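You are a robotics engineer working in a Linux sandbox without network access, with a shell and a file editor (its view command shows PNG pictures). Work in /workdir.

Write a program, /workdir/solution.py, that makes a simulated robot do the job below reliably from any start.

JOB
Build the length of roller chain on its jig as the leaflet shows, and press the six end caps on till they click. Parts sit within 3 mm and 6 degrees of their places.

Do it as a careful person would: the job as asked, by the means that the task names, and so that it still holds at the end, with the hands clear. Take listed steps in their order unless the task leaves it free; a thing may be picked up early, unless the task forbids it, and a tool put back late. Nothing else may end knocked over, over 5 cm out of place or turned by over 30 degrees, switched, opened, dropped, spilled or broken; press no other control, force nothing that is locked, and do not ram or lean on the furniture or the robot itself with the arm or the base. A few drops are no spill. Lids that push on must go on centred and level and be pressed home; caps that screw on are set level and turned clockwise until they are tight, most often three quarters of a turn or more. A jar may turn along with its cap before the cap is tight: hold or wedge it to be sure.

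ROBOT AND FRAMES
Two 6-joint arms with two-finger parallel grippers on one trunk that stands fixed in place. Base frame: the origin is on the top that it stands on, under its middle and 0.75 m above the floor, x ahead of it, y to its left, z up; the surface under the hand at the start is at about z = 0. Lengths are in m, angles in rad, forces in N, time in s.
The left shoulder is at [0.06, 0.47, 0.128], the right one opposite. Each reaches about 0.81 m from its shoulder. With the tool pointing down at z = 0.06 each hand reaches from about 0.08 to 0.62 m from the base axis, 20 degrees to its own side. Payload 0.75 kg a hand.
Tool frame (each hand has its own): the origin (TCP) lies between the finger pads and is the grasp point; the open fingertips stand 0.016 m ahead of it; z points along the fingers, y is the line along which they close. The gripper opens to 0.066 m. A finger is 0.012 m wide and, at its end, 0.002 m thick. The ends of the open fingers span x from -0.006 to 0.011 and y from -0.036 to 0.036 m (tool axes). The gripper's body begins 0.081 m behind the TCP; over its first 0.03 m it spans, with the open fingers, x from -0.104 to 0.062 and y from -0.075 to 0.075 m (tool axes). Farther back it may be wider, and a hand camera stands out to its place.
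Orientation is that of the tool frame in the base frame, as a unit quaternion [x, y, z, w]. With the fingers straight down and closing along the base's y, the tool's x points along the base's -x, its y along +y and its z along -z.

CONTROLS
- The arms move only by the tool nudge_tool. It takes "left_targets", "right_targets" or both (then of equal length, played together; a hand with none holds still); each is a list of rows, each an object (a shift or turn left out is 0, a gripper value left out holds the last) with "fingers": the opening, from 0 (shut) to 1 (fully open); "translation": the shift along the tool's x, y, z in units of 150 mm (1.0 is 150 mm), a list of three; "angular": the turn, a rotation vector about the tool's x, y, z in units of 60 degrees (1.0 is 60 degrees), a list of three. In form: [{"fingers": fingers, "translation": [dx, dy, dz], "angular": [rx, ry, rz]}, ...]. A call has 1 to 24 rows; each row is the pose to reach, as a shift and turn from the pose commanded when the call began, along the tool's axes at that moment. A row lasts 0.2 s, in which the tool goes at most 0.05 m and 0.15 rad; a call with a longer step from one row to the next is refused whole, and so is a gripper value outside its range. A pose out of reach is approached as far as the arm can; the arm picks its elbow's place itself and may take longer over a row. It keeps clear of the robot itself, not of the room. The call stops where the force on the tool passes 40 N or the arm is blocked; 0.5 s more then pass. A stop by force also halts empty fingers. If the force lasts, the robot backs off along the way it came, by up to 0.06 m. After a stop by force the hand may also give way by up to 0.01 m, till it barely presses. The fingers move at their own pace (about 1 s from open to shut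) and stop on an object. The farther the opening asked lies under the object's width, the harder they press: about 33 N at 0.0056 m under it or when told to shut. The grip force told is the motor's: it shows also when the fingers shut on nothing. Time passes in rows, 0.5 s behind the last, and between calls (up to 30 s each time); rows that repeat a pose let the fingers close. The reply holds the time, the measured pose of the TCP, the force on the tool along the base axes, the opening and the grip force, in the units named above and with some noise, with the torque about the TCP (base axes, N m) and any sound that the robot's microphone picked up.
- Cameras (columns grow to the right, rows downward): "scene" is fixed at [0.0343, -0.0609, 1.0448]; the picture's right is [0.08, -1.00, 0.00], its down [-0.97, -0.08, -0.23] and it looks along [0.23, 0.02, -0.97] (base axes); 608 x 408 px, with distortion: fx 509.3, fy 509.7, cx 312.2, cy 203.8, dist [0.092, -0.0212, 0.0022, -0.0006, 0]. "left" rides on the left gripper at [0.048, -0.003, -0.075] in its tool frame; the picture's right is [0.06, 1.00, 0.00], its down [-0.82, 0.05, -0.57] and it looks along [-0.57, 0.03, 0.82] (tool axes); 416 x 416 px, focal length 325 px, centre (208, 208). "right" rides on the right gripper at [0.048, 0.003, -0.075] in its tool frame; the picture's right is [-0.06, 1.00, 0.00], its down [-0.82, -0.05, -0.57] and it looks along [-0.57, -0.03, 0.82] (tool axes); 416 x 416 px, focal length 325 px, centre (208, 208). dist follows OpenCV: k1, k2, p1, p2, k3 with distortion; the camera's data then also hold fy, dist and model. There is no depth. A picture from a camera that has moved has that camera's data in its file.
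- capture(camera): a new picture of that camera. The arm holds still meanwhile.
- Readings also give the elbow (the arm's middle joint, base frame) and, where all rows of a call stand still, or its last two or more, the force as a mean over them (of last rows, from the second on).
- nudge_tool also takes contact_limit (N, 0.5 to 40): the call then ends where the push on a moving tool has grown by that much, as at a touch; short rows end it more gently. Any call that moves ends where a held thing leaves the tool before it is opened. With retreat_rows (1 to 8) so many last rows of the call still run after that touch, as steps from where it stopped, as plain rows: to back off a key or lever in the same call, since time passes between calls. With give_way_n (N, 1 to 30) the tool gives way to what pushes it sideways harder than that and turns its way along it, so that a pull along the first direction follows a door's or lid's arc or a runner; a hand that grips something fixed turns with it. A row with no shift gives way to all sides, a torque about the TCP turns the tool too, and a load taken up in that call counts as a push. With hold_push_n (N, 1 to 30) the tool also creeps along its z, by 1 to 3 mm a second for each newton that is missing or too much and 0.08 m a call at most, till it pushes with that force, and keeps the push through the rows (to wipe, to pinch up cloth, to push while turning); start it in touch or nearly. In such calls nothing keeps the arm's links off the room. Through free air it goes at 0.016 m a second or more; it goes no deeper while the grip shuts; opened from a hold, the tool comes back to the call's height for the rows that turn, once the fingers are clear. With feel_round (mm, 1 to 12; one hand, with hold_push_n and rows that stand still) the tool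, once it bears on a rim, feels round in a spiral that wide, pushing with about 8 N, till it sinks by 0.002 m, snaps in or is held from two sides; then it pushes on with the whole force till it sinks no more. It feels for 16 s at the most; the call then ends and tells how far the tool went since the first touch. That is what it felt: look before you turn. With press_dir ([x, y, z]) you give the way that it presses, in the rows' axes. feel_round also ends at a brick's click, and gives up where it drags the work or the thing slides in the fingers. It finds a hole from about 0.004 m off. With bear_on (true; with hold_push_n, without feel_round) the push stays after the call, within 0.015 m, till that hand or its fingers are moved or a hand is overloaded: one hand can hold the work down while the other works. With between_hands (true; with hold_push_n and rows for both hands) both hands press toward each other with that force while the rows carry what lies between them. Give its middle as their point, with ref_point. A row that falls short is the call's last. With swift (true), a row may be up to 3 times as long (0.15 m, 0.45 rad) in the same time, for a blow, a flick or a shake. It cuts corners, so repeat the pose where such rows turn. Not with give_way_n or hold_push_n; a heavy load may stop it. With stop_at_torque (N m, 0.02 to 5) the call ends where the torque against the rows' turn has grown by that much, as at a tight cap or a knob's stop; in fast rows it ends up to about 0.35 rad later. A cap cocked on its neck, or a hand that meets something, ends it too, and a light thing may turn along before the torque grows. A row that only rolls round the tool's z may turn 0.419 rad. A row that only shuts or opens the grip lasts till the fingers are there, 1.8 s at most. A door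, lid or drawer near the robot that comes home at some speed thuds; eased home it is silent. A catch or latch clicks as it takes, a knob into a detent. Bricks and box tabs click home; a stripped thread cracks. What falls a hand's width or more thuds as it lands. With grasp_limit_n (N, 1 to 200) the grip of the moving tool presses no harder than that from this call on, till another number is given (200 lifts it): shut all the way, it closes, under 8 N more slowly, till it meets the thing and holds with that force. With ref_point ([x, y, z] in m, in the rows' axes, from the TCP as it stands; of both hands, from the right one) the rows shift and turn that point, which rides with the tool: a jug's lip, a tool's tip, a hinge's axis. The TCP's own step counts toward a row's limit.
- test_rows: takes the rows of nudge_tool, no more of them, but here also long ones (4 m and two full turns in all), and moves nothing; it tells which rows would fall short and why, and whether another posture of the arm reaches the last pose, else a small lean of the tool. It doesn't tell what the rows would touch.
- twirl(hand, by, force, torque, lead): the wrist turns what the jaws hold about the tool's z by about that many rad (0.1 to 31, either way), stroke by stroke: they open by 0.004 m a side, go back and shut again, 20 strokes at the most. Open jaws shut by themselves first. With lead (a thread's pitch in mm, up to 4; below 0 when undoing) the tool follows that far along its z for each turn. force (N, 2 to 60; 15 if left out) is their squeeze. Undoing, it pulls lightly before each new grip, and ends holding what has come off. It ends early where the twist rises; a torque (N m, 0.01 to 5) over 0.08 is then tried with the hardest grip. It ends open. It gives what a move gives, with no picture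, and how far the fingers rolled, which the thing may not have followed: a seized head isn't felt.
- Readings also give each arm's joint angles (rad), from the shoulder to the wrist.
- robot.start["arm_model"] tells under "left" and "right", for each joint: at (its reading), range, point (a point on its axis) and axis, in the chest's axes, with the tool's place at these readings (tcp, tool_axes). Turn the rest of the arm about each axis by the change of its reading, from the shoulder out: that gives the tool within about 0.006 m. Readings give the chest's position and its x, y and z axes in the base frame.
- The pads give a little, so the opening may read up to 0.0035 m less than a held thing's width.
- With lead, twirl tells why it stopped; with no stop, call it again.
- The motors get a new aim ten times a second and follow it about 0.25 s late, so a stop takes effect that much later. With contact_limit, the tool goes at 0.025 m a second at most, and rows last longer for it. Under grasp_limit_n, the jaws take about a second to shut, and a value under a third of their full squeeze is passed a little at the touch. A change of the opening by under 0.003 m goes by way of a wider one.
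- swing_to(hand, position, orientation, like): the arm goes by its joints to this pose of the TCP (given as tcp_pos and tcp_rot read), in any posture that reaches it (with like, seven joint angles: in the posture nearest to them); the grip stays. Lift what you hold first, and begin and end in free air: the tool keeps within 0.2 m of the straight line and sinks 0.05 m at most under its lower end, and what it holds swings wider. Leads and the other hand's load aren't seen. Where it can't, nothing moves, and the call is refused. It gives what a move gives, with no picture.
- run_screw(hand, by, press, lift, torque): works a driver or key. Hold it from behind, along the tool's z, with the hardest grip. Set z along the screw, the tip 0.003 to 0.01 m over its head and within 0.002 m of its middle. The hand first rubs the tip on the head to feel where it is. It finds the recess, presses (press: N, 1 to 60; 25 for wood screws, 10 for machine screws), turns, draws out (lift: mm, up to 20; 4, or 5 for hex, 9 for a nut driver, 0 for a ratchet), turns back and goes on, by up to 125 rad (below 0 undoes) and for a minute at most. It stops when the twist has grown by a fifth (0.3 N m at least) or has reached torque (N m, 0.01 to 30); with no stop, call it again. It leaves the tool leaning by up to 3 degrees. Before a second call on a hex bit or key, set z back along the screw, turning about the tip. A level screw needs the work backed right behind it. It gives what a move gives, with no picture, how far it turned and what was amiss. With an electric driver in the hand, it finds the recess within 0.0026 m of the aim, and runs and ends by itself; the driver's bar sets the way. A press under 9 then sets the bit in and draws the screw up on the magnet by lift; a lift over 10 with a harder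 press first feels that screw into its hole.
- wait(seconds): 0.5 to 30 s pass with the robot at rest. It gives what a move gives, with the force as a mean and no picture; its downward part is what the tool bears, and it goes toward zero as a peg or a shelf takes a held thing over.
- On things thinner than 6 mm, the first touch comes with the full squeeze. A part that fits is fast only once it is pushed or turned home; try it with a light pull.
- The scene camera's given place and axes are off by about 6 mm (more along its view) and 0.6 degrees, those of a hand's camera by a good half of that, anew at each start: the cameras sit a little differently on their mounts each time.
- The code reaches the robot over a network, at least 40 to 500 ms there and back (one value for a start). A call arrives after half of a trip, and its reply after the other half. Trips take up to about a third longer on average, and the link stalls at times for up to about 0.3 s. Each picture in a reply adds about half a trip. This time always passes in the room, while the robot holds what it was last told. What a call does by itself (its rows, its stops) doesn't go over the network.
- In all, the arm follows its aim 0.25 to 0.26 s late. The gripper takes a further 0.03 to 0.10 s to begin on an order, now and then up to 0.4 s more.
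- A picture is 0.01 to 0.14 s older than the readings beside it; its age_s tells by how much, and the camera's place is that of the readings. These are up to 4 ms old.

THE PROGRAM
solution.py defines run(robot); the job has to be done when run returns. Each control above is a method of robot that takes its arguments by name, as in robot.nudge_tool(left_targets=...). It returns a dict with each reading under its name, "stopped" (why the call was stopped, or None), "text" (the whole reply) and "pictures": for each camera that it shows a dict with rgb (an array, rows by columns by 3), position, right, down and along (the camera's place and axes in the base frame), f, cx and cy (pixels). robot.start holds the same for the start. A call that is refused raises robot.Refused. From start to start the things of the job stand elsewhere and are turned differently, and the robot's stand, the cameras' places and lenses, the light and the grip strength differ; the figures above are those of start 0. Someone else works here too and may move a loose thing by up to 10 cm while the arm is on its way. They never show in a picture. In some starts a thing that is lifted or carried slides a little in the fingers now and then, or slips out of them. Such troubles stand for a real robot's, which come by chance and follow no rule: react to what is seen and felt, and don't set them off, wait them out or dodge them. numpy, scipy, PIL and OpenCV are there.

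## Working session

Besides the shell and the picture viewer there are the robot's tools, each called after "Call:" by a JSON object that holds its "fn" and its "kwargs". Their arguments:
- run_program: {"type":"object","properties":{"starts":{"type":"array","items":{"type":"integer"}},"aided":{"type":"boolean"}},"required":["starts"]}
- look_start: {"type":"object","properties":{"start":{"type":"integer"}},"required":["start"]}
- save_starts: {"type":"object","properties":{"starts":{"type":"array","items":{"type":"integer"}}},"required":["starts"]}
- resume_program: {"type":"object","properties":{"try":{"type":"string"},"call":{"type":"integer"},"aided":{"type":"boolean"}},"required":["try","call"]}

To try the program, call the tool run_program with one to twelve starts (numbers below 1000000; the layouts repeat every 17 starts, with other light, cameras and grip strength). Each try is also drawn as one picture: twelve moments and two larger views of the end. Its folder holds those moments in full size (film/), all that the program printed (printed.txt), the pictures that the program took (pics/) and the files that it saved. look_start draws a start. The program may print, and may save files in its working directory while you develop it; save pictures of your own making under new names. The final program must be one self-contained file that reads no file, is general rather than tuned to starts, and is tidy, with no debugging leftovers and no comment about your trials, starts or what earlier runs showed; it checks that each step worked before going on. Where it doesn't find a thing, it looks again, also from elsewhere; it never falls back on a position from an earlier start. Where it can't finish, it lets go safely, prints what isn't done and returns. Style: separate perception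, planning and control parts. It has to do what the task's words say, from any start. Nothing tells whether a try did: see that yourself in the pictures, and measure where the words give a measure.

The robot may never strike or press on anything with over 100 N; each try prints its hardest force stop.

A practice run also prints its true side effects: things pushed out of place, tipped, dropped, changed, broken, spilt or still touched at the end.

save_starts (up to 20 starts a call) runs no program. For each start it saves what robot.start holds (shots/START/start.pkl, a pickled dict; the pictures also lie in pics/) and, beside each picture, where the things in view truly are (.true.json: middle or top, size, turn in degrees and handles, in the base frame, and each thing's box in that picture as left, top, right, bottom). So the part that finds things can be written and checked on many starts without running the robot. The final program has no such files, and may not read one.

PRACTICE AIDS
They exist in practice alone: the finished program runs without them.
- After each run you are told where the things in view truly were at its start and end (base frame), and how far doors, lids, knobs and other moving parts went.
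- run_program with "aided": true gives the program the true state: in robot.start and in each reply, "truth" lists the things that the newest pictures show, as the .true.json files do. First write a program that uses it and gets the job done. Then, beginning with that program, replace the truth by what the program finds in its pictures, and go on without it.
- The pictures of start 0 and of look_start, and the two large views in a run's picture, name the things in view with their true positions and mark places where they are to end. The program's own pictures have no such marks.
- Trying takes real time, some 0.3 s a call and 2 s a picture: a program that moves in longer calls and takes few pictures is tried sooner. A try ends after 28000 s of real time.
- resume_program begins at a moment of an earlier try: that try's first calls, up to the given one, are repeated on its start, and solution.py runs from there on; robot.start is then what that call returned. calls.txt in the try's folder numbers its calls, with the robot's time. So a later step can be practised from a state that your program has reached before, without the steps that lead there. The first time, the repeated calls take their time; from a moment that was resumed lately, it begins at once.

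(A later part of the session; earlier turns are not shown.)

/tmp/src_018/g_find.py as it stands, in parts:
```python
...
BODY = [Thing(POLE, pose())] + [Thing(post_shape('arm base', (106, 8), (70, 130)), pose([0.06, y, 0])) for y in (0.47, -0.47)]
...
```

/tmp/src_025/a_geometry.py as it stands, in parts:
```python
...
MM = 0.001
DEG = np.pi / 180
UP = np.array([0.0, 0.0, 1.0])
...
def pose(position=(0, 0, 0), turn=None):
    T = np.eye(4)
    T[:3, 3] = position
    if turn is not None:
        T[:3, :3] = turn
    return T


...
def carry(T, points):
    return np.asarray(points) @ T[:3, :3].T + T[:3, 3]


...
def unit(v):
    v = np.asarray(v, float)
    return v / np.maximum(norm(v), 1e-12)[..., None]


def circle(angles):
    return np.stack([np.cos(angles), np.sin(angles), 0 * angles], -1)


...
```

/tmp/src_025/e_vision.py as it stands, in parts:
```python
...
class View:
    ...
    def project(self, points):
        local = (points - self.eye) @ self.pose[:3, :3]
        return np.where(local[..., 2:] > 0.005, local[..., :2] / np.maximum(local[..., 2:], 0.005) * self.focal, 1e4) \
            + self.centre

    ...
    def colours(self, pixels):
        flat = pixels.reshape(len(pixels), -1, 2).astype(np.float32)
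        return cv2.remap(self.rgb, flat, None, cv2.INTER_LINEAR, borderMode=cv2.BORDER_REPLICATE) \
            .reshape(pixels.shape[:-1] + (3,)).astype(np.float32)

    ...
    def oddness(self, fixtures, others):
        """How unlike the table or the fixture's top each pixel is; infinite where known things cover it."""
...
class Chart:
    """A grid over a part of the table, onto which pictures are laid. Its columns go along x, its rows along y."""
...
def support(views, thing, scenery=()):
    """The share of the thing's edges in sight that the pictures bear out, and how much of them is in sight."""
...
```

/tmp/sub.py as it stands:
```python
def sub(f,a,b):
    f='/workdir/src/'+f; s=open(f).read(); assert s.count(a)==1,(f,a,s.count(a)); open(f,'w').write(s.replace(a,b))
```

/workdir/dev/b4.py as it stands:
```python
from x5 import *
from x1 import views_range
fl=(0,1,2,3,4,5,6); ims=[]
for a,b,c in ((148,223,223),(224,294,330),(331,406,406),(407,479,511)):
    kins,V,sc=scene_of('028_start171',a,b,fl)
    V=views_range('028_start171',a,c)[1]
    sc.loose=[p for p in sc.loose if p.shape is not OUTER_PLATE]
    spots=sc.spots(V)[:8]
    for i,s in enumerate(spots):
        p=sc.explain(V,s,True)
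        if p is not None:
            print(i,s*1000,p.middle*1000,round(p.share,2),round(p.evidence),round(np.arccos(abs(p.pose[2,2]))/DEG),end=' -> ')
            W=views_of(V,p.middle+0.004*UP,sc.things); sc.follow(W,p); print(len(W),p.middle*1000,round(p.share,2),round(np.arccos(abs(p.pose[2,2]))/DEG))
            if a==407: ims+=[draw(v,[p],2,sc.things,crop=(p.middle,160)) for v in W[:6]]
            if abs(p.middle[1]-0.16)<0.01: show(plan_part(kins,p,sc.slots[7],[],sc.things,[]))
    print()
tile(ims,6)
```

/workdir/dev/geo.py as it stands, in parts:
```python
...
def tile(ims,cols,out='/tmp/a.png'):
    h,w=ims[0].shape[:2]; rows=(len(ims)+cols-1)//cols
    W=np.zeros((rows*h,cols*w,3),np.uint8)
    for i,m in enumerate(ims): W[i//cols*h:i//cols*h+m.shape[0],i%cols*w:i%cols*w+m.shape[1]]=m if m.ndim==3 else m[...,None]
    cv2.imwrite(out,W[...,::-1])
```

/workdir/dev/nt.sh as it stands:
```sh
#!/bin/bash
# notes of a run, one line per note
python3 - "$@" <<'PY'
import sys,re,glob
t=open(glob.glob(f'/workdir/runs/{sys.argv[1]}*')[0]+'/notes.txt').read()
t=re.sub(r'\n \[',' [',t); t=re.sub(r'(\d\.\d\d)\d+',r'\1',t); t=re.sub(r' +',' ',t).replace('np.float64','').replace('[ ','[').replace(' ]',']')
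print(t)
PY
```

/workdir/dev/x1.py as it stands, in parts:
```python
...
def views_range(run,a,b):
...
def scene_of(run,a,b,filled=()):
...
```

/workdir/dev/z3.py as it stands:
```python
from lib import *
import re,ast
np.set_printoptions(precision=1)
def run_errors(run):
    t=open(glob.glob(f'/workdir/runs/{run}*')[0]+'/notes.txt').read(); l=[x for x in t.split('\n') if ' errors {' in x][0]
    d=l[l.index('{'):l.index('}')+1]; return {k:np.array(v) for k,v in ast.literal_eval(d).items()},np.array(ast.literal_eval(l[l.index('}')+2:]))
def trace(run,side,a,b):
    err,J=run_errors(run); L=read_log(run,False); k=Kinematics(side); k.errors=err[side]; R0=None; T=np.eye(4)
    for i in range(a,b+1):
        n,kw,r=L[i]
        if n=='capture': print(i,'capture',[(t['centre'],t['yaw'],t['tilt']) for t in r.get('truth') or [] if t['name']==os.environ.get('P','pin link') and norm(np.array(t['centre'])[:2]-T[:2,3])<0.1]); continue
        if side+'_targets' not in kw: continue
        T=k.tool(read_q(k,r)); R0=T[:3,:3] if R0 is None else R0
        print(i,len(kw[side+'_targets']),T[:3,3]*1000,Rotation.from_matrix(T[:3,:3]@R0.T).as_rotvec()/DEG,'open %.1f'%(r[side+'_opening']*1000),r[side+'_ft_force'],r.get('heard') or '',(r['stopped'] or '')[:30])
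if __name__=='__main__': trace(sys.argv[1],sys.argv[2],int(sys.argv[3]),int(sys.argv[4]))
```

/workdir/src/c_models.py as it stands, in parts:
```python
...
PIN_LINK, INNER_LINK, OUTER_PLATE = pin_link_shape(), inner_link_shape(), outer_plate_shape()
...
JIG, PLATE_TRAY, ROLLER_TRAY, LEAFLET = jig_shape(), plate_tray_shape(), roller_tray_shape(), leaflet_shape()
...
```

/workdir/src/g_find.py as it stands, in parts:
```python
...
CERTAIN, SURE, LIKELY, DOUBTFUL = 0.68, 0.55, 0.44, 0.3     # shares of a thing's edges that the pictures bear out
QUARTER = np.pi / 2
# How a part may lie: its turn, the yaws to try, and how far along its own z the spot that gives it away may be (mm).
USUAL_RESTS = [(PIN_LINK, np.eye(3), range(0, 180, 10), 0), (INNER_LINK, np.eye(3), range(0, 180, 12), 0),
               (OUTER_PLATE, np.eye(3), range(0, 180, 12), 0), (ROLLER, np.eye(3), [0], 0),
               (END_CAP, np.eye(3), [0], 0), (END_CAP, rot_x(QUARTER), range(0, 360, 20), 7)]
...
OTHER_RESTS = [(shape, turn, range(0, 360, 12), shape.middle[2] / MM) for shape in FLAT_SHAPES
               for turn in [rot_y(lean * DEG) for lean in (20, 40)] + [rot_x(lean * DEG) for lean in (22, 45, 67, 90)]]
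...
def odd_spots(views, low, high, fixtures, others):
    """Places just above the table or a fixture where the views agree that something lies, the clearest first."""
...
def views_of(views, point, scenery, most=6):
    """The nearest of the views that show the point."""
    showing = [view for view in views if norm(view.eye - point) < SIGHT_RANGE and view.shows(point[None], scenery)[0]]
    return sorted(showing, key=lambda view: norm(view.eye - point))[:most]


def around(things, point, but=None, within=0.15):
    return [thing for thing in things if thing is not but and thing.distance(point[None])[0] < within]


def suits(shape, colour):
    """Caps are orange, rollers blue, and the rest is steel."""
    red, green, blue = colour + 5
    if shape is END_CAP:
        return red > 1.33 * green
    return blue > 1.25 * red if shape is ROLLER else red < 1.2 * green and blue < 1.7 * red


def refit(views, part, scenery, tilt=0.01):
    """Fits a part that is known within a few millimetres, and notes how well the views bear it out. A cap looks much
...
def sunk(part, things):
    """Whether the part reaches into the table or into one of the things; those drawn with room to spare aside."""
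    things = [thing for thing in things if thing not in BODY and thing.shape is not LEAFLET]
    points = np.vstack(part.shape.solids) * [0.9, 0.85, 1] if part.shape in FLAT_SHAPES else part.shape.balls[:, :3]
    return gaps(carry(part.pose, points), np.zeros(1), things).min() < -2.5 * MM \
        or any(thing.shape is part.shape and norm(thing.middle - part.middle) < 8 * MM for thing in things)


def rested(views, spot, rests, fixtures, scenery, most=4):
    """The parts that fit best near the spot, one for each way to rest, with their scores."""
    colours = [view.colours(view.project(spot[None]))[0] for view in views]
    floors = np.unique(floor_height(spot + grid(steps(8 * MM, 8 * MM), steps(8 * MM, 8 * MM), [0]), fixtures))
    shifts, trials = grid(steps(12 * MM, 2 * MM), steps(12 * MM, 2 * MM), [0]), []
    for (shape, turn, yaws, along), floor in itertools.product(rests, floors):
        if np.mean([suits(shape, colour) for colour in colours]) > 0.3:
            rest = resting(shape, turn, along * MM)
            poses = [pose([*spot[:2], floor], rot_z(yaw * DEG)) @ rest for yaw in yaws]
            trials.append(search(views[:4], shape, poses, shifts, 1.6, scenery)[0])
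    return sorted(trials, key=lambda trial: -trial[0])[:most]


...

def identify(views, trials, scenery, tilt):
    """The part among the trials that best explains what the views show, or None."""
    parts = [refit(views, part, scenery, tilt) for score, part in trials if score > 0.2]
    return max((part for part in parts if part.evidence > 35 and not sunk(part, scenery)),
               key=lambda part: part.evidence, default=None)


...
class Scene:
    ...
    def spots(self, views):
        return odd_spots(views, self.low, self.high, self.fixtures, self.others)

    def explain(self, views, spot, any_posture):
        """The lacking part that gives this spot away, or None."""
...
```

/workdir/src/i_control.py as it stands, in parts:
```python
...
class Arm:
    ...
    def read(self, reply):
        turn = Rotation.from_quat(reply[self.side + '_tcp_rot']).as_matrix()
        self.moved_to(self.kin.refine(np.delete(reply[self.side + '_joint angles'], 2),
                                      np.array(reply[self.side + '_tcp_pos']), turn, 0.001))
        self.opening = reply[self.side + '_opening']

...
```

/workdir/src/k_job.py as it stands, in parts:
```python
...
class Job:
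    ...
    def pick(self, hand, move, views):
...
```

View /tmp/a.png

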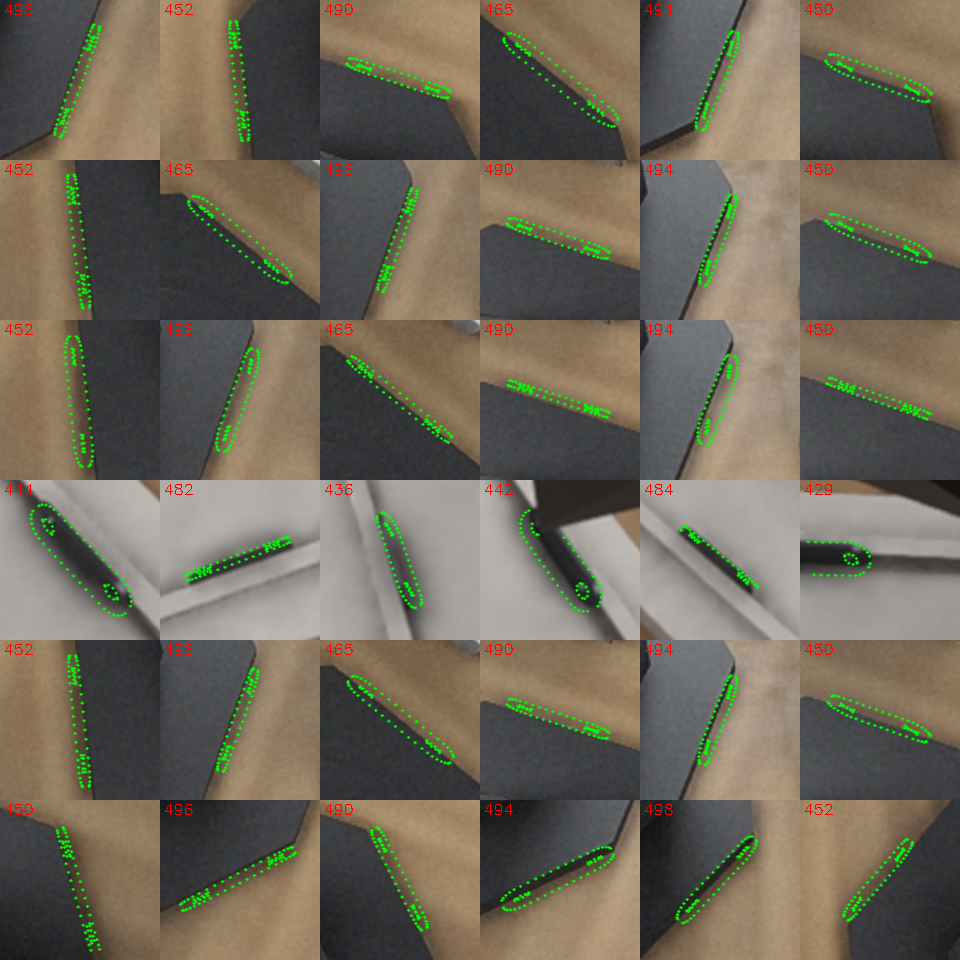

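```bash
cd /workdir; sed -n '1,175p' src/e_vision.py
```

```text
# ======================================================================================================
# Perception: pictures, and fitting the models to their edges
# ======================================================================================================

END_ON = 20 * DEG
COLOUR_MIX = np.array([[1 / 3, 1 / 3, 1 / 3], [0.9, 0, -0.9], [-0.5, 1, -0.5]], np.float32)
FINGER_OUTLINE = np.array([[7.6, 0, 16.6], [-2, 0, 16.6], [7.9, 1.8, 16], [-19, 4.7, -30], [-31, 8, -62],
                           [16.2, 19.7, -25], [22, 33, -55], [-30, 70, -62], [20, 70, -62]]) * MM


def doubled(vectors):
    """Plane vectors with their angles doubled, so that opposite ones count alike."""
    x, y = vectors[..., 0], vectors[..., 1]
    return np.stack([x * x - y * y, 2 * x * y], -1)


def edge_field(rgb):
    """A picture's edges: their doubled normals, which near a length of one at clear edges."""
    mixed = cv2.GaussianBlur(rgb.astype(np.float32) @ COLOUR_MIX.T, (0, 0), 0.6)
    slopes = np.stack([cv2.Sobel(mixed, -1, dx, 1 - dx, scale=1 / 8) for dx in (1, 0)], -1)
    return doubled(slopes).sum(2) / ((slopes ** 2).sum((2, 3))[..., None] + 4.0 ** 2)


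def camera_pose(picture):
    axes = np.column_stack([picture['right'], picture['down'], picture['along']])
    return pose(picture['position'], Rotation.from_matrix(axes).as_matrix())


class View:
    """A hand camera's picture, with the joint angles that it was taken at."""

    def __init__(self, picture, kinematics, q, opening):
        self.kin, self.q, self.opening = kinematics, q, opening
        self.focal, self.centre = picture['f'], np.array([picture['cx'], picture['cy']]) - 0.5
        self.rgb = cv2.GaussianBlur(np.ascontiguousarray(picture['rgb'], np.uint8), (0, 0), 0.6)
        self.reset()

    def reset(self):
        """Places the camera and marks what the fingers leave free, by what is known of the arm by now."""
        self.place(np.zeros(6))
        self.fields = {}
        self.free = np.zeros(self.rgb.shape[:2], np.uint8)
        self.free[2:-2, 2:-2] = 1
        for side in (1, -1):
            corners = self.project(carry(self.tool, (FINGER_OUTLINE + [0, self.opening / 2, 0]) * [1, side, 1]))
            cv2.fillConvexPoly(self.free, cv2.convexHull(np.round(corners).astype(np.int32)), 0)
        self.free = cv2.erode(self.free, np.ones((5, 5), np.uint8))

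    def place(self, nudge):
        """Puts the camera where the arm holds it, but for a small twist."""
        self.nudge = nudge
        self.pose = self.kin.camera(self.q) @ from_twist(nudge)
        self.tool = self.pose @ inverse(self.kin.mount())
        self.eye = self.pose[:3, 3]

    def project(self, points):
        local = (points - self.eye) @ self.pose[:3, :3]
        return np.where(local[..., 2:] > 0.005, local[..., :2] / np.maximum(local[..., 2:], 0.005) * self.focal, 1e4) \
            + self.centre

    def pick(self, image, pixels):
        """The image's values at the nearest pixels."""
        last = np.array(image.shape[1::-1]) - 1
        pixels = np.clip(pixels + 0.5, 0, last).astype(int)
        return image[pixels[..., 1], pixels[..., 0]]

    def colours(self, pixels):
        flat = pixels.reshape(len(pixels), -1, 2).astype(np.float32)
        return cv2.remap(self.rgb, flat, None, cv2.INTER_LINEAR, borderMode=cv2.BORDER_REPLICATE) \
            .reshape(pixels.shape[:-1] + (3,)).astype(np.float32)

    def shows(self, points, scenery=(), margin=0.0):
        seen = self.pick(self.free, self.project(points)) > 0
        for thing in scenery:
            if seen.any():
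                seen[seen] = ~thing.hides(points[seen], self.eye, margin)
        return seen

    def edges(self, thing, scenery=()):
        """The thing's edges that are in sight: points (in its frame), their normals in the picture, which of them
        ring a dark hole (the normal points out of it), and weights. An edge that is seen end on counts less."""
        eye = carry(inverse(thing.pose), self.eye)
        points, tangents, dark, weights = thing.shape.edges(eye)
        weights = weights * np.minimum(norm(np.cross(unit(tangents), unit(eye - points))) / END_ON, 1)
        seen = self.shows(carry(thing.pose, points), [other for other in scenery if other is not thing], -0.15 * MM)
        points, tangents = points[seen], tangents[seen]
        at, along, out = self.project(carry(thing.pose, points + 0.1 * MM * np.array(
            [0 * tangents, tangents, np.cross(tangents, UP)])))
        normals = unit(along - at)[:, ::-1] * [1, -1]
        normals *= np.where(((out - at) * normals).sum(1) < 0, -1, 1)[:, None]
        return points, normals, dark[seen], weights[seen]

    def match(self, pixels, normals, dark, reach):
        """How far along each normal the picture has an edge, and how clear that is."""
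        offsets = np.arange(-np.ceil(2 * reach) - 2, np.ceil(2 * reach) + 3) / 2
        sideways = np.array([-0.8, 0, 0.8])[:, None] * (normals[:, ::-1] * [1, -1])[:, None, None]
        profile = self.colours(pixels[:, None, None] + offsets[:, None, None] * normals[:, None, None] + sideways)
        steps = (profile[:, 2:] - profile[:, :-2]).mean(2) @ COLOUR_MIX.T
        strength = np.where(dark[:, None], np.maximum(steps[..., 0], 0), norm(steps))
        before, here, after, offsets = strength[:, :-2], strength[:, 1:-1], strength[:, 2:], offsets[2:-2]
        merit = (here >= before) * (here > after) * np.sqrt(here) * np.exp(-(offsets / reach) ** 2)
        best = np.arange(len(merit)), merit.argmax(1)
        a, b, c = before[best], here[best], after[best]
        fine = np.clip(0.25 * (a - c) / np.minimum(a - 2 * b + c, -1e-6), -0.25, 0.25)
        return offsets[best[1]] + fine, (merit[best] > 0) * np.clip((b - 3) / 7, 0, 1)

    def field(self, blur):
        if blur not in self.fields:
            field = edge_field(self.rgb) * self.free[..., None]
            self.fields[blur] = (127 * cv2.GaussianBlur(field, (0, 0), blur)).astype(np.int8)
        return self.fields[blur]

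    def cover(self, solids, grow):
        """The pixels covered by the convex solids, each given by points; grown or shrunk by so many pixels."""
        mask = np.zeros_like(self.free)
        for points in solids:
            pixels = self.project(points[(points - self.eye) @ self.pose[:3, 2] > 0.01])
            if len(pixels) > 2:
                cv2.fillConvexPoly(mask, cv2.convexHull(np.round(pixels).astype(np.int32)), 1)
        return (cv2.dilate if grow > 0 else cv2.erode)(mask, np.ones((2 * abs(grow) + 1,) * 2, np.uint8)) > 0

    def oddness(self, fixtures, others):
        """How unlike the table or the fixture's top each pixel is; infinite where known things cover it."""
        free = (self.free > 0) & ~self.cover([solid for thing in others for solid in thing.solids()], 3)
        surfaces = [free & ~self.cover([solid for thing in fixtures for solid in thing.solids()], 3)]
        for thing in fixtures:
            body = thing.solids()[0]
            surfaces.append(free & self.cover([body[body[:, 2] > body[:, 2].max() - MM]], -2))
        odd = np.full(self.free.shape, np.inf, np.float32)
        for mask in surfaces:
            if mask.sum() > 1500:
                filled = np.where(mask[..., None], self.rgb, np.median(self.rgb[mask][::7], 0).astype(np.uint8))
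                around = cv2.resize(cv2.medianBlur(filled[::4, ::4], 21), mask.shape[::-1])
                unlike = np.log((filled + np.float32(12)) / (around + np.float32(12))) @ COLOUR_MIX.T
                odd[mask] = cv2.blur(np.minimum(norm(unlike * np.float32([1, 2.5, 2.5])), 0.8), (5, 5))[mask]
        return odd

    def agreement(self, pixels, normals, blur):
        """How well the picture has edges with these normals at these pixels, from -1 to 1."""
        found, wanted = self.pick(self.field(blur), pixels), doubled(normals)
        return (found[..., 0] * wanted[:, 0] + found[..., 1] * wanted[:, 1]) / 127


class Chart:
    """A grid over a part of the table, onto which pictures are laid. Its columns go along x, its rows along y."""

    def __init__(self, low, high, step):
        self.step = step
        x, y = np.meshgrid(np.arange(low[0], high[0], step), np.arange(low[1], high[1], step))
        self.places = np.dstack([x, y, 0 * x])

    def outlines(self, views, height, blur):
        """The edges that the views show in the level at this height, as their mean over the views."""
        total, count = 0.0, 0.0
        for view in views:
            pixels = view.project(self.places + height * UP)
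            seen = cv2.erode(view.pick(view.free, pixels), np.ones((3, 3), np.uint8)).astype(np.float32)[..., None]
            total, count = total + edge_field(view.colours(pixels)) * seen, count + seen
        return cv2.GaussianBlur(total / np.maximum(count, 1), (0, 0), blur / self.step)

    def best_outline(self, field, shape, yaws, scales=(1.0,)):
        """The score, pose and scale with which the shape, seen from above, best fits the field of edges."""
        points, tangents, _, weights = shape.edges(10 * UP)
        best = (-np.inf, None, None)
        for yaw, scale in itertools.product(yaws, scales):
            cells = np.round(scale * (points @ rot_z(yaw).T)[:, :2] / self.step).astype(int)
            corner = cells.min(0)
            template = np.zeros((*(np.ptp(cells, axis=0)[::-1] + 1), 2), np.float32)
            np.add.at(template, tuple((cells - corner).T[::-1]),
                      -doubled(tangents @ rot_z(yaw).T) * weights[:, None] / weights.sum())
            _, score, _, (column, row) = cv2.minMaxLoc(cv2.matchTemplate(field, template, cv2.TM_CCORR))
            if score > best[0]:
                best = score, pose(self.places[row, column] - np.r_[corner, 0] * self.step, rot_z(yaw)), scale
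```

```bash
cd /workdir/dev; cat > b5.py <<'EOF'
from x5 import *
from x1 import views_range
ims=[]
for run in ('025_start171','025_start179'):
  kins,V,J=views_range(run,0,76)
  for y in (0.47,-0.47):
    ch=Chart((0.06-0.15,y-0.15),(0.06+0.15,y+0.15),0.0007); S=[]
    for v in V:
        P=ch.places+0.008*UP; px=v.project(P); ok=(v.pick(v.free,px)>0)
        if ok.mean()>0.03: c=v.colours(px); c[~ok]=np.nan; S.append(c)
    im=np.nan_to_num(np.nanmedian(np.array(S),0)).astype(np.uint8).copy()
    for r in (106,118): cv2.circle(im,(214,214),int(r/0.7),(0,255,0),1)
    ims.append(np.ascontiguousarray(im[::-1]))
tile(ims,2)
EOF
python b5.py 2>/dev/null
```

```text
(no output)
```

View /tmp/a.png

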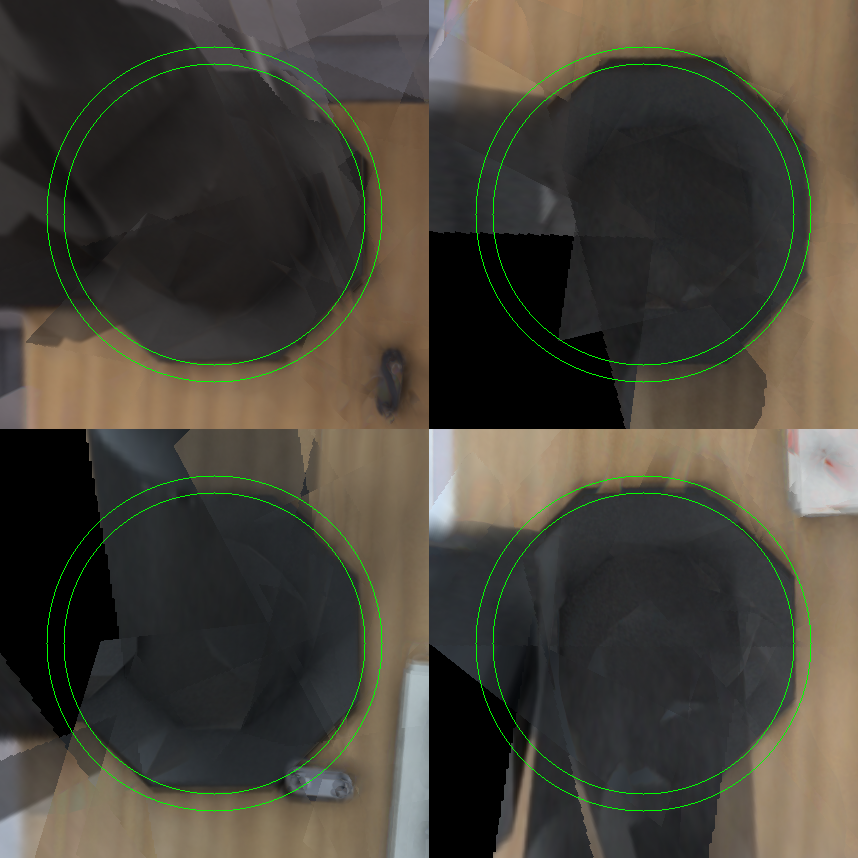

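```bash
cd /workdir/dev; cat > b6.py <<'EOF'
from x5 import *
from x1 import views_range
fl=(0,1,2,3,4,5,6)
for run,a,b,c in (('028_start171',148,223,223),('028_start171',224,294,330),('028_start171',407,479,511),('025_start171',808,890,926)):
    kins,V,sc=scene_of(run,a,b,fl if run[2]=='8' else fl[:-1])
    V=views_range(run,a,c)[1]
    sc.loose=[p for p in sc.loose if p.shape is not OUTER_PLATE]
    for i,s in enumerate(sc.spots(V)[:8]):
        p=sc.explain(V,s,True)
        if p is not None:
            W=views_of(V,s,sc.things)
            pts=carry(p.pose,p.shape.middle+np.outer([-0.008,0,0.008],[1,0,0]))
            odd=np.array([v.pick(v.oddness(sc.fixtures,sc.others),v.project(pts)).min() for v in W])
            print(i,p.middle*1000,round(p.share,2),round(p.evidence),round(np.arccos(abs(p.pose[2,2]))/DEG),np.round(odd*100))
    print()
EOF
python b6.py
```

```text
0 [ 175.3 -452.     8.5] 0.47 37 66 [70. 68. 43. 45.]
1 [236.5 146.2  32.8] 0.7 48 66 [55. 55.]
3 [ 175.2 -453.8    8.6] 0.55 47 59 [60. 46. 48.]
4 [229.5 185.8  32.3] 0.59 50 65 [58. 26. 34.]
6 [234.5 138.1  30.9] 0.72 49 65 [49. 49.]

0 [ 176.3 -491.9    7.1] 0.51 79 88 [32. 48. 43. 35. 48. 53.]
1 [ 176.1 -448.9    6.3] 0.43 49 86 [34. 51. 28. 39. 66. 50.]
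2 [231.  159.3  24.7] 0.55 92 60 [73. 57. 80. 66. 80. 69.]
3 [ 178.5 -484.4   12.3] 0.53 85 87 [27.  6. 16. 38. 10. 53.]
4 [ 158.4 -531.3    6. ] 0.55 90 89 [56. 41. 60. 69. 60. 63.]
5 [ 139.8 -550.7    8.7] 0.5 67 88 [59. 80. 52. 44. 66. 66.]
6 [ 176.2 -458.5    6.3] 0.49 72 86 [33. 50. 30. 45. 58. 46.]
7 [ 144.5 -399.1   11.2] 0.44 50 85 [54. 55. 48. inf 57. 61.]

0 [ 176.4 -490.7    7. ] 0.53 86 90 [37. 24. 43. 40. 39. 54.]
1 [ 176.2 -451.8    6.3] 0.53 78 90 [47. 53. 28. 31. 64. 42.]
2 [ 177.  -458.6    4.5] 0.57 98 78 [40. 28. 21. 49. 28. 32.]
3 [229.7 161.   23.5] 0.53 74 67 [80. 76. 58. 80. 80. 80.]
4 [ 176.1 -457.9    6.4] 0.54 89 89 [50. 59. 40. 26. 42. 45.]
6 [ 156.8 -532.6    7.1] 0.53 82 86 [55. 47. 39. 68. 69. 68.]

0 [221.2  89.6  24.7] 0.84 186 3 [80. 80. 80. 80. 80. 80.]
1 [ 177.  -492.4    9.2] 0.54 89 88 [28. 29. 61. 36. 18. 66.]
2 [ 176.  -450.8    6.7] 0.5 76 87 [24. 29. 67. 60. 63. 34.]
3 [ 177.5 -482.2   10. ] 0.51 74 88 [24. 58. 25. 17. 68. 38.]
5 [229.6  85.2  22.4] 0.46 52 60 [62. 80. 78. 67. 57. 60.]
6 [ 175.9 -456.9    6.5] 0.5 75 86 [33. 33. 62. 61. 33. 63.]
7 [226.8 161.4  22.1] 0.82 149 49 [80. 80. 80. 62. 57. 45.]
```

```bash
cd /workdir; python - <<'EOF'
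exec(open('/tmp/sub.py').read())
sub('g_find.py','''        if np.mean([suits(shape, colour) for colour in colours]) > 0.3:
''','''        if np.mean([suits(shape, colour) for colour in colours]) > 0.3 and (floor < RAIL_TOP - MM or turn[2, 2] > 0.9):
''')
sub('g_find.py','''QUARTER = np.pi / 2
''','''QUARTER, RAIL_TOP = np.pi / 2, PLATE_TRAY.high[2]
''')
sub('g_find.py','''def identify(views, trials, scenery, tilt):
    """The part among the trials that best explains what the views show, or None."""
    parts = [refit(views, part, scenery, tilt) for score, part in trials if score > 0.2]
    return max((part for part in parts if part.evidence > 35 and not sunk(part, scenery)),
               key=lambda part: part.evidence, default=None)
''','''def by_the_robot(point):
    return bool(around(BODY, point, within=0.02))


def identify(views, trials, scenery, tilt):
    """The part among the trials that best explains what the views show, or None. The dark, straight edges of the
    arms' bases look like plates that stand steeply."""
    parts = [refit(views, part, scenery, tilt) for score, part in trials if score > 0.2]
    return max((part for part in parts if part.evidence > 35 and not sunk(part, scenery)
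                and not (part.shape is OUTER_PLATE and abs(part.pose[2, 2]) < 0.8 and by_the_robot(part.middle))),
               key=lambda part: part.evidence, default=None)
''')
sub('g_find.py','''        return odd_spots(views, self.low, self.high, self.fixtures, self.others)
''','''        return sorted(odd_spots(views, self.low, self.high, self.fixtures, self.others), key=by_the_robot)
''')
EOF
cd dev; rm /tmp/sc_028*; python b4.py; cat a5.py
```

```text
0 [229.4 160.5  23. ] [233.7 146.   25.7] 0.71 46 65 -> 3 [233.7 142.5  25.3] 0.49 65
1 [229.1 182.3  23. ] [232.2 186.6  22.6] 0.56 36 75 -> 4 [231.  185.1  22.5] 0.45 75
2 [229.5 138.9  23. ] [233.4 139.2  23.3] 0.75 44 73 -> 5 [233.2 142.3  23. ] 0.42 73
3 [ 367.8 -478.     7. ] [ 367.4 -465.6    8.6] 0.62 48 89 -> 0 [ 367.4 -465.6    8.6] 0.0 89
6 [ 414.7 -315.2   23. ] [ 426.8 -315.5   23.4] 0.65 49 83 -> 3 [ 426.6 -315.3   24.2] 0.67 83

0 [229.9 160.1  23. ] [231.  159.3  24.7] 0.55 92 60 -> 6 [231.6 156.6  25.4] 0.55 60
outer plate 3 left  cost 10.5 (g2.0 a0.3 b1.2) from [232. 157.  25.] to [140. -19.   8.] lean 10/20 w 2 open 20 d 19 short 0 at [0.  0.  1.1]
1 [228.7 181.2  23. ] [231.6 187.5  24.5] 0.45 53 85 -> 6 [230.7 186.8  24.2] 0.4 85
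3 [229.3 137.6  25. ] [231.  153.7  24.5] 0.53 81 61 -> 6 [230.9 156.6  24.6] 0.55 61
outer plate 3 left  cost 10.4 (g2.0 a0.3 b1.2) from [231. 157.  25.] to [140. -19.   8.] lean 9/20 w 2 open 20 d 19 short 0 at [0.  0.  1.1]
4 [ 368.1 -477.4    7. ] [ 368.3 -465.7    7.2] 0.78 64 86 -> 0 [ 368.3 -465.7    7.2] 0.0 86
6 [ 302.6 -478.4    7. ] [ 288.5 -467.2    7.4] 0.72 40 86 -> 0 [ 288.5 -467.2    7.4] 0.0 86

0 [228.9 157.6  25. ] [229.1 159.7  23.2] 0.58 50 71 -> 4 [229.1 160.2  23.1] 0.61 71
outer plate 3 left  cost 10.2 (g2.0 a0.0 b1.2) from [229. 160.  23.] to [140. -19.   8.] lean 2/20 w 2 open 20 d 19 short 0 at [0.  0.  1.1]
5 [ 415.7 -383.4   23. ] [ 426.6 -384.4   24. ] 0.46 36 68 -> 5 [ 431.2 -395.7   21.6] 0.58 80
6 [ 415.  -318.2   23. ] [ 427.6 -313.    22.1] 0.55 56 84 -> 5 [ 425.7 -304.    10. ] 0.71 83

0 [229.6 159.6  23. ] [229.7 161.   23.5] 0.53 74 67 -> 6 [230.  160.9  23.7] 0.55 67
outer plate 3 left  cost 10.2 (g2.0 a0.0 b1.2) from [230. 161.  24.] to [140. -19.   8.] lean 3/20 w 2 open 20 d 19 short 0 at [0.  0.  1.1]
3 [ 372.2 -479.2    7. ] [ 364.7 -465.6    7.3] 0.62 42 87 -> 0 [ 364.7 -465.6    7.3] 0.0 87

"""Survey regression on logged runs."""
from x1 import *
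import re,subprocess
NAMES={'roller':'conveyor roller'}
for run in sys.argv[1:]:
    t=subprocess.run(['/workdir/dev/nt.sh',run],capture_output=True,text=True).stdout
    n=int(re.search(r'#(\d+) found',t)[1]); was=re.search(r'found (\[.*\])',t)[1]
    kins,V,J=views_range(run,0,n); sc=Scene(Thing(JIG,J)); t0=time.time()
    sc.find_fixtures(V); sc.find_parts(V)
    truth={}
    for v in V:
        for x in v.truth or []: truth[x['name'],round(x['centre'][0]*50),round(x['centre'][1]*50)]=x
    bad=[]
    for p in sc.loose:
        d=min([norm(np.array(x['centre'])[:2]-p.middle[:2]) for x in truth.values() if p.shape.name in x['name']]+[1])
        if d>0.02 or p.pose[2,2]<0.9: bad.append((p.shape.name,np.round(p.middle*1000),round(d*1000),round(p.pose[2,2],1)))
    print(run,'was',was,[sum(p.shape is s[0] for p in sc.loose) for s in STEPS],len(sc.trays),'minshare',[int(100*min([p.share for p in sc.loose if p.shape is s[0]]+[1])) for s in STEPS],'minev',[int(min([p.evidence for p in sc.loose if p.shape is s[0]]+[999])) for s in STEPS],bad,'%.0fs'%(time.time()-t0),flush=True)
numpy/_core/fromnumeric.py:3860: RuntimeWarning: Mean of empty slice.
  return _methods._mean(a, axis=axis, dtype=dtype,
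numpy/_core/_methods.py:144: RuntimeWarning: invalid value encountered in scalar divide
  ret = ret.dtype.type(ret / rcount)
```

```bash
cd /workdir/dev; cat > b7.py <<'EOF'
from x5 import *
from x1 import views_range
import lib
fl=(0,1,2,3,4,5,6)
for run,a,b,c in (('028_start171',148,223,223),('028_start171',224,294,330),('028_start171',331,406,406),('028_start171',407,479,511),('025_start171',808,890,926)):
    kins,V,sc=scene_of(run,a,b,fl if run[2]=='8' else fl[:-1])
    V=views_range(run,a,c)[1]
    sc.loose=[p for p in sc.loose if p.shape is not OUTER_PLATE]
    S=sc.spots(V)
    for i,s in enumerate(S[:8]+[x for x in S[8:] if by_the_robot(x)][:3]):
        W=views_of(V,s,sc.things); near=around(sc.things,s,within=0.2)
        if len(W)<2: continue
        rests=[r for r in USUAL_RESTS+OTHER_RESTS if r[0] is OUTER_PLATE]; out=[]
        for score,t in rested(W,s,rests,sc.fixtures,near,7):
            p=refit(W,t,near,0.12)
            if sunk(p,near): continue
            F=[v for v in W if abs(unit(v.eye-p.middle)@p.pose[:3,2])>0.35]
            sh,am=support(F,p,near); out.append(((sh-0.3)*am,sh,len(F),len(W),p))
        if out:
            e,sh,nf,nw,p=max(out,key=lambda o:o[0])
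            if e>8: print(i,p.middle*1000,round(p.share,2),round(p.evidence),round(np.arccos(abs(p.pose[2,2]))/DEG),'face-on',round(e),round(sh,2),nf,nw)
    print()
EOF
python b7.py
```

```text
0 [229.9 160.3  27.3] 0.48 23 29 face-on 23 0.48 2 2
1 [231.9 166.6  30.1] 0.37 14 34 face-on 14 0.37 3 3
2 [229.8 154.8  27.5] 0.43 16 32 face-on 16 0.43 2 2

0 [231.  159.3  24.7] 0.55 92 60 face-on 33 0.47 3 6
1 [233.2 165.3  30.4] 0.35 17 24 face-on 17 0.35 6 6
3 [231.  153.7  24.5] 0.53 81 61 face-on 30 0.46 3 6
6 [ 288.5 -467.2    7.4] 0.72 40 86 face-on 13 0.68 2 6
8 [ 176.3 -491.9    7.1] 0.51 79 88 face-on 12 0.49 1 6

0 [229.1 159.7  23.2] 0.58 50 71 face-on 21 0.53 2 4
8 [ 156.8 -520.6    2.9] 0.37 12 31 face-on 12 0.37 4 4
9 [ 155.3 -418.9    3.3] 0.41 13 2 face-on 13 0.41 3 3

0 [229.7 161.   23.5] 0.53 74 67 face-on 45 0.52 4 6
10 [ 177.  -458.6    4.5] 0.57 98 78 face-on 11 0.48 1 6

0 [221.2  89.6  24.7] 0.84 186 3 face-on 186 0.84 6 6
1 [220.9 100.3  24.8] 0.34 16 2 face-on 16 0.34 6 6
2 [221.3  78.6  25.6] 0.38 28 3 face-on 28 0.38 6 6
3 [226.8 161.4  22.1] 0.82 149 49 face-on 104 0.82 4 6
4 [226.8 161.4  22.1] 0.82 149 49 face-on 104 0.82 4 6
7 [ 371.7 -465.7    7. ] 0.73 41 84 face-on 19 0.63 3 6
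9 [ 176.  -450.8    6.7] 0.5 76 87 face-on 22 0.47 2 6
10 [ 177.5 -482.2   10. ] 0.51 74 88 face-on 13 0.43 2 6
```

```bash
cd /workdir; python - <<'EOF'
exec(open('/tmp/sub.py').read())
sub('g_find.py','''def by_the_robot(point):
    return bool(around(BODY, point, within=0.02))


def identify(views, trials, scenery, tilt):
    """The part among the trials that best explains what the views show, or None. The dark, straight edges of the
    arms' bases look like plates that stand steeply."""
    parts = [refit(views, part, scenery, tilt) for score, part in trials if score > 0.2]
    return max((part for part in parts if part.evidence > 35 and not sunk(part, scenery)
                and not (part.shape is OUTER_PLATE and abs(part.pose[2, 2]) < 0.8 and by_the_robot(part.middle))),
               key=lambda part: part.evidence, default=None)
''','''def identify(views, trials, scenery, tilt):
    """The part among the trials that best explains what the views show, or None. Seen edge on, a plate looks like
    any straight line, so such views are no evidence of one."""
    parts = [refit(views, part, scenery, tilt) for score, part in trials if score > 0.2]
    for plate in (part for part in parts if part.shape is OUTER_PLATE):
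        facing = [view for view in views if abs(unit(view.eye - plate.middle) @ plate.pose[:3, 2]) > 0.35]
        share, amount = support(facing, plate, scenery)
        plate.evidence = (share - DOUBTFUL) * amount
    return max((part for part in parts if part.evidence > 30 and not sunk(part, scenery)),
               key=lambda part: part.evidence, default=None)
''')
sub('g_find.py','''        return sorted(odd_spots(views, self.low, self.high, self.fixtures, self.others), key=by_the_robot)
''','''        """Where something unknown seems to lie. At the robot's feet that is most often their own rim."""
        return sorted(odd_spots(views, self.low, self.high, self.fixtures, self.others),
                      key=lambda spot: len(around(BODY, spot, within=0.02)))
''')
EOF
cd dev; (python a5.py 025_start171 025_start179 025_start180 025_start181 025_start182 025_start183 025_start184 025_start185 025_start186 > /tmp/r1.txt 2>&1 &) ; python a5.py 024_start153 024_start154 024_start155 024_start156 024_start157 024_start158 024_start159 024_start161 024_start164 2>&1 | cut -c1-330; sleep 5; cat /tmp/r1.txt | cut -c1-330
```

```text
024_start153 was [3, 1, 3, 6, 6] [3, 1, 3, 6, 6] 2 minshare [63, 79, 68, 71, 78] minev [108, 218, 117, 149, 80] [('end cap', array([ 211., -484.,   24.]), 66, np.float64(1.0)), ('end cap', array([ 256., -472.,   23.]), 82, np.float64(1.0)), ('end cap', array([ 239., -409.,   24.]), 49, np.float64(1.0)), ('end cap', array([ 223.,
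024_start154 was [3, 2, 3, 6, 6] [3, 2, 3, 6, 6] 2 minshare [67, 82, 69, 78, 76] minev [139, 253, 134, 143, 83] [('end cap', array([ 241., -429.,   24.]), 64, np.float64(1.0)), ('end cap', array([ 287., -364.,   24.]), 58, np.float64(1.0)), ('end cap', array([ 286., -299.,   24.]), 58, np.float64(1.0)), ('end cap', array([ 289.,
024_start155 was [2, 2, 3, 6, 6] [2, 2, 3, 6, 6] 2 minshare [73, 77, 67, 80, 83] minev [149, 171, 76, 145, 71] [('end cap', array([ 246., -463.,   24.]), 80, np.float64(1.0)), ('end cap', array([ 267., -401.,   24.]), 48, np.float64(1.0)), ('end cap', array([ 287., -340.,   24.]), 82, np.float64(1.0)), ('end cap', array([ 201., 
024_start156 was [3, 2, 3, 6, 6] [3, 2, 3, 6, 6] 2 minshare [65, 84, 71, 63, 83] minev [157, 190, 139, 105, 136] [('end cap', array([ 264., -406.,   24.]), 43, np.float64(1.0)), ('end cap', array([ 255., -342.,   24.]), 43, np.float64(1.0)), ('end cap', array([ 227., -478.,   24.]), 66, np.float64(1.0)), ('end cap', array([ 274.
024_start157 was [3, 2, 3, 6, 6] [3, 2, 3, 6, 6] 2 minshare [59, 84, 61, 72, 78] minev [122, 144, 106, 109, 64] [('end cap', array([ 202., -131.,   24.]), 47, np.float64(1.0)), ('end cap', array([ 169., -257.,   23.]), 82, np.float64(1.0)), ('end cap', array([ 123., -245.,   23.]), 67, np.float64(1.0)), ('end cap', array([ 185.,
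024_start158 was [3, 2, 3, 6, 6] [3, 2, 3, 6, 6] 2 minshare [62, 79, 72, 73, 77] minev [110, 201, 75, 125, 128] [('end cap', array([ 232., -344.,   24.]), 41, np.float64(1.0)), ('end cap', array([ 230., -409.,   24.]), 76, np.float64(1.0)), ('end cap', array([ 235., -279.,   24.]), 58, np.float64(1.0)), ('end cap', array([ 218.,
024_start159 was [3, 2, 3, 6, 6] [3, 2, 3, 6, 6] 2 minshare [72, 84, 67, 77, 90] minev [85, 260, 115, 113, 84] [('end cap', array([ 170., -358.,   24.]), 64, np.float64(1.0)), ('end cap', array([ 216., -367.,   24.]), 81, np.float64(1.0)), ('end cap', array([ 240., -239.,   24.]), 50, np.float64(1.0)), ('end cap', array([ 228., 
024_start161 was [2, 2, 2, 6, 6] [2, 2, 2, 6, 6] 2 minshare [72, 72, 74, 78, 84] minev [146, 186, 158, 126, 67] [('end cap', array([ 140., -239.,   24.]), 46, np.float64(1.0)), ('end cap', array([ 152., -175.,   24.]), 45, np.float64(1.0)), ('end cap', array([ 164., -111.,   24.]), 45, np.float64(1.0))] 42s
024_start164 was [3, 1, 3, 6, 6] [3, 1, 3, 6, 6] 2 minshare [71, 81, 81, 77, 83] minev [126, 199, 72, 138, 141] [('end cap', array([ 251., -367.,   24.]), 46, np.float64(1.0))] 31s
025_start171 was [3, 2, 3, 6, 6] [3, 2, 3, 6, 6] 2 minshare [59, 82, 63, 69, 71] minev [100, 254, 91, 108, 66] [('end cap', array([ 286., -363.,   24.]), 58, np.float64(1.0)), ('end cap', array([ 288., -428.,   24.]), 58, np.float64(1.0))] 24s
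025_start179 was [3, 2, 3, 6, 6] [3, 1, 3, 6, 6] 2 minshare [68, 70, 74, 77, 80] minev [154, 162, 151, 155, 136] [('end cap', array([ 231., -272.,   24.]), 49, np.float64(1.0)), ('end cap', array([ 233., -337.,   24.]), 49, np.float64(1.0))] 32s
025_start180 was [3, 2, 3, 6, 6] [3, 2, 3, 6, 6] 2 minshare [66, 85, 70, 72, 79] minev [147, 276, 120, 147, 84] [('end cap', array([ 162., -307.,   24.]), 66, np.float64(1.0)), ('end cap', array([ 201., -174.,   24.]), 43, np.float64(1.0)), ('end cap', array([ 209., -304.,   24.]), 78, np.float64(1.0)), ('end cap', array([ 205.,
025_start181 was [3, 1, 3, 6, 6] [3, 1, 3, 6, 6] 2 minshare [63, 80, 70, 72, 81] minev [111, 239, 121, 168, 139] [('end cap', array([ 254., -302.,   23.]), 44, np.float64(1.0)), ('end cap', array([ 258., -237.,   23.]), 80, np.float64(1.0)), ('end cap', array([ 251., -367.,   23.]), 77, np.float64(1.0)), ('end cap', array([ 204.
025_start182 was [3, 2, 3, 6, 6] [3, 2, 3, 6, 6] 2 minshare [67, 77, 62, 69, 79] minev [132, 180, 91, 144, 105] [('end cap', array([ 235., -507.,    8.]), 141, np.float64(1.0)), ('end cap', array([ 260., -427.,   24.]), 80, np.float64(1.0)), ('end cap', array([ 244., -298.,   24.]), 47, np.float64(1.0)), ('end cap', array([ 252.
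025_start183 was [3, 2, 3, 6, 6] [3, 2, 3, 6, 6] 2 minshare [61, 80, 56, 72, 75] minev [132, 183, 51, 148, 122] [('end cap', array([ 244., -348.,   23.]), 51, np.float64(1.0)), ('end cap', array([ 263., -286.,   23.]), 51, np.float64(1.0)), ('end cap', array([ 224., -410.,   24.]), 80, np.float64(1.0)), ('end cap', array([ 180.,
025_start184 was [3, 2, 3, 6, 6] [3, 2, 3, 6, 6] 2 minshare [65, 75, 69, 73, 83] minev [123, 162, 140, 105, 68] [('end cap', array([ 260., -220.,   24.]), 46, np.float64(1.0)), ('end cap', array([ 266., -285.,   23.]), 46, np.float64(1.0)), ('end cap', array([ 255., -155.,   24.]), 45, np.float64(1.0))] 19s
025_start185 was [3, 2, 3, 6, 6] [3, 2, 3, 6, 6] 2 minshare [64, 87, 63, 79, 85] minev [107, 282, 98, 57, 140] [('end cap', array([ 231., -313.,   24.]), 45, np.float64(1.0)), ('end cap', array([ 213., -375.,   24.]), 45, np.float64(1.0))] 21s
025_start186 was [3, 2, 3, 6, 6] [3, 2, 3, 6, 6] 2 minshare [64, 78, 58, 75, 67] minev [111, 208, 90, 146, 91] [('end cap', array([ 253., -406.,   24.]), 55, np.float64(1.0)), ('end cap', array([ 227., -346.,   24.]), 54, np.float64(1.0)), ('end cap', array([ 235., -484.,   24.]), 64, np.float64(1.0)), ('end cap', array([ 278., 
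```

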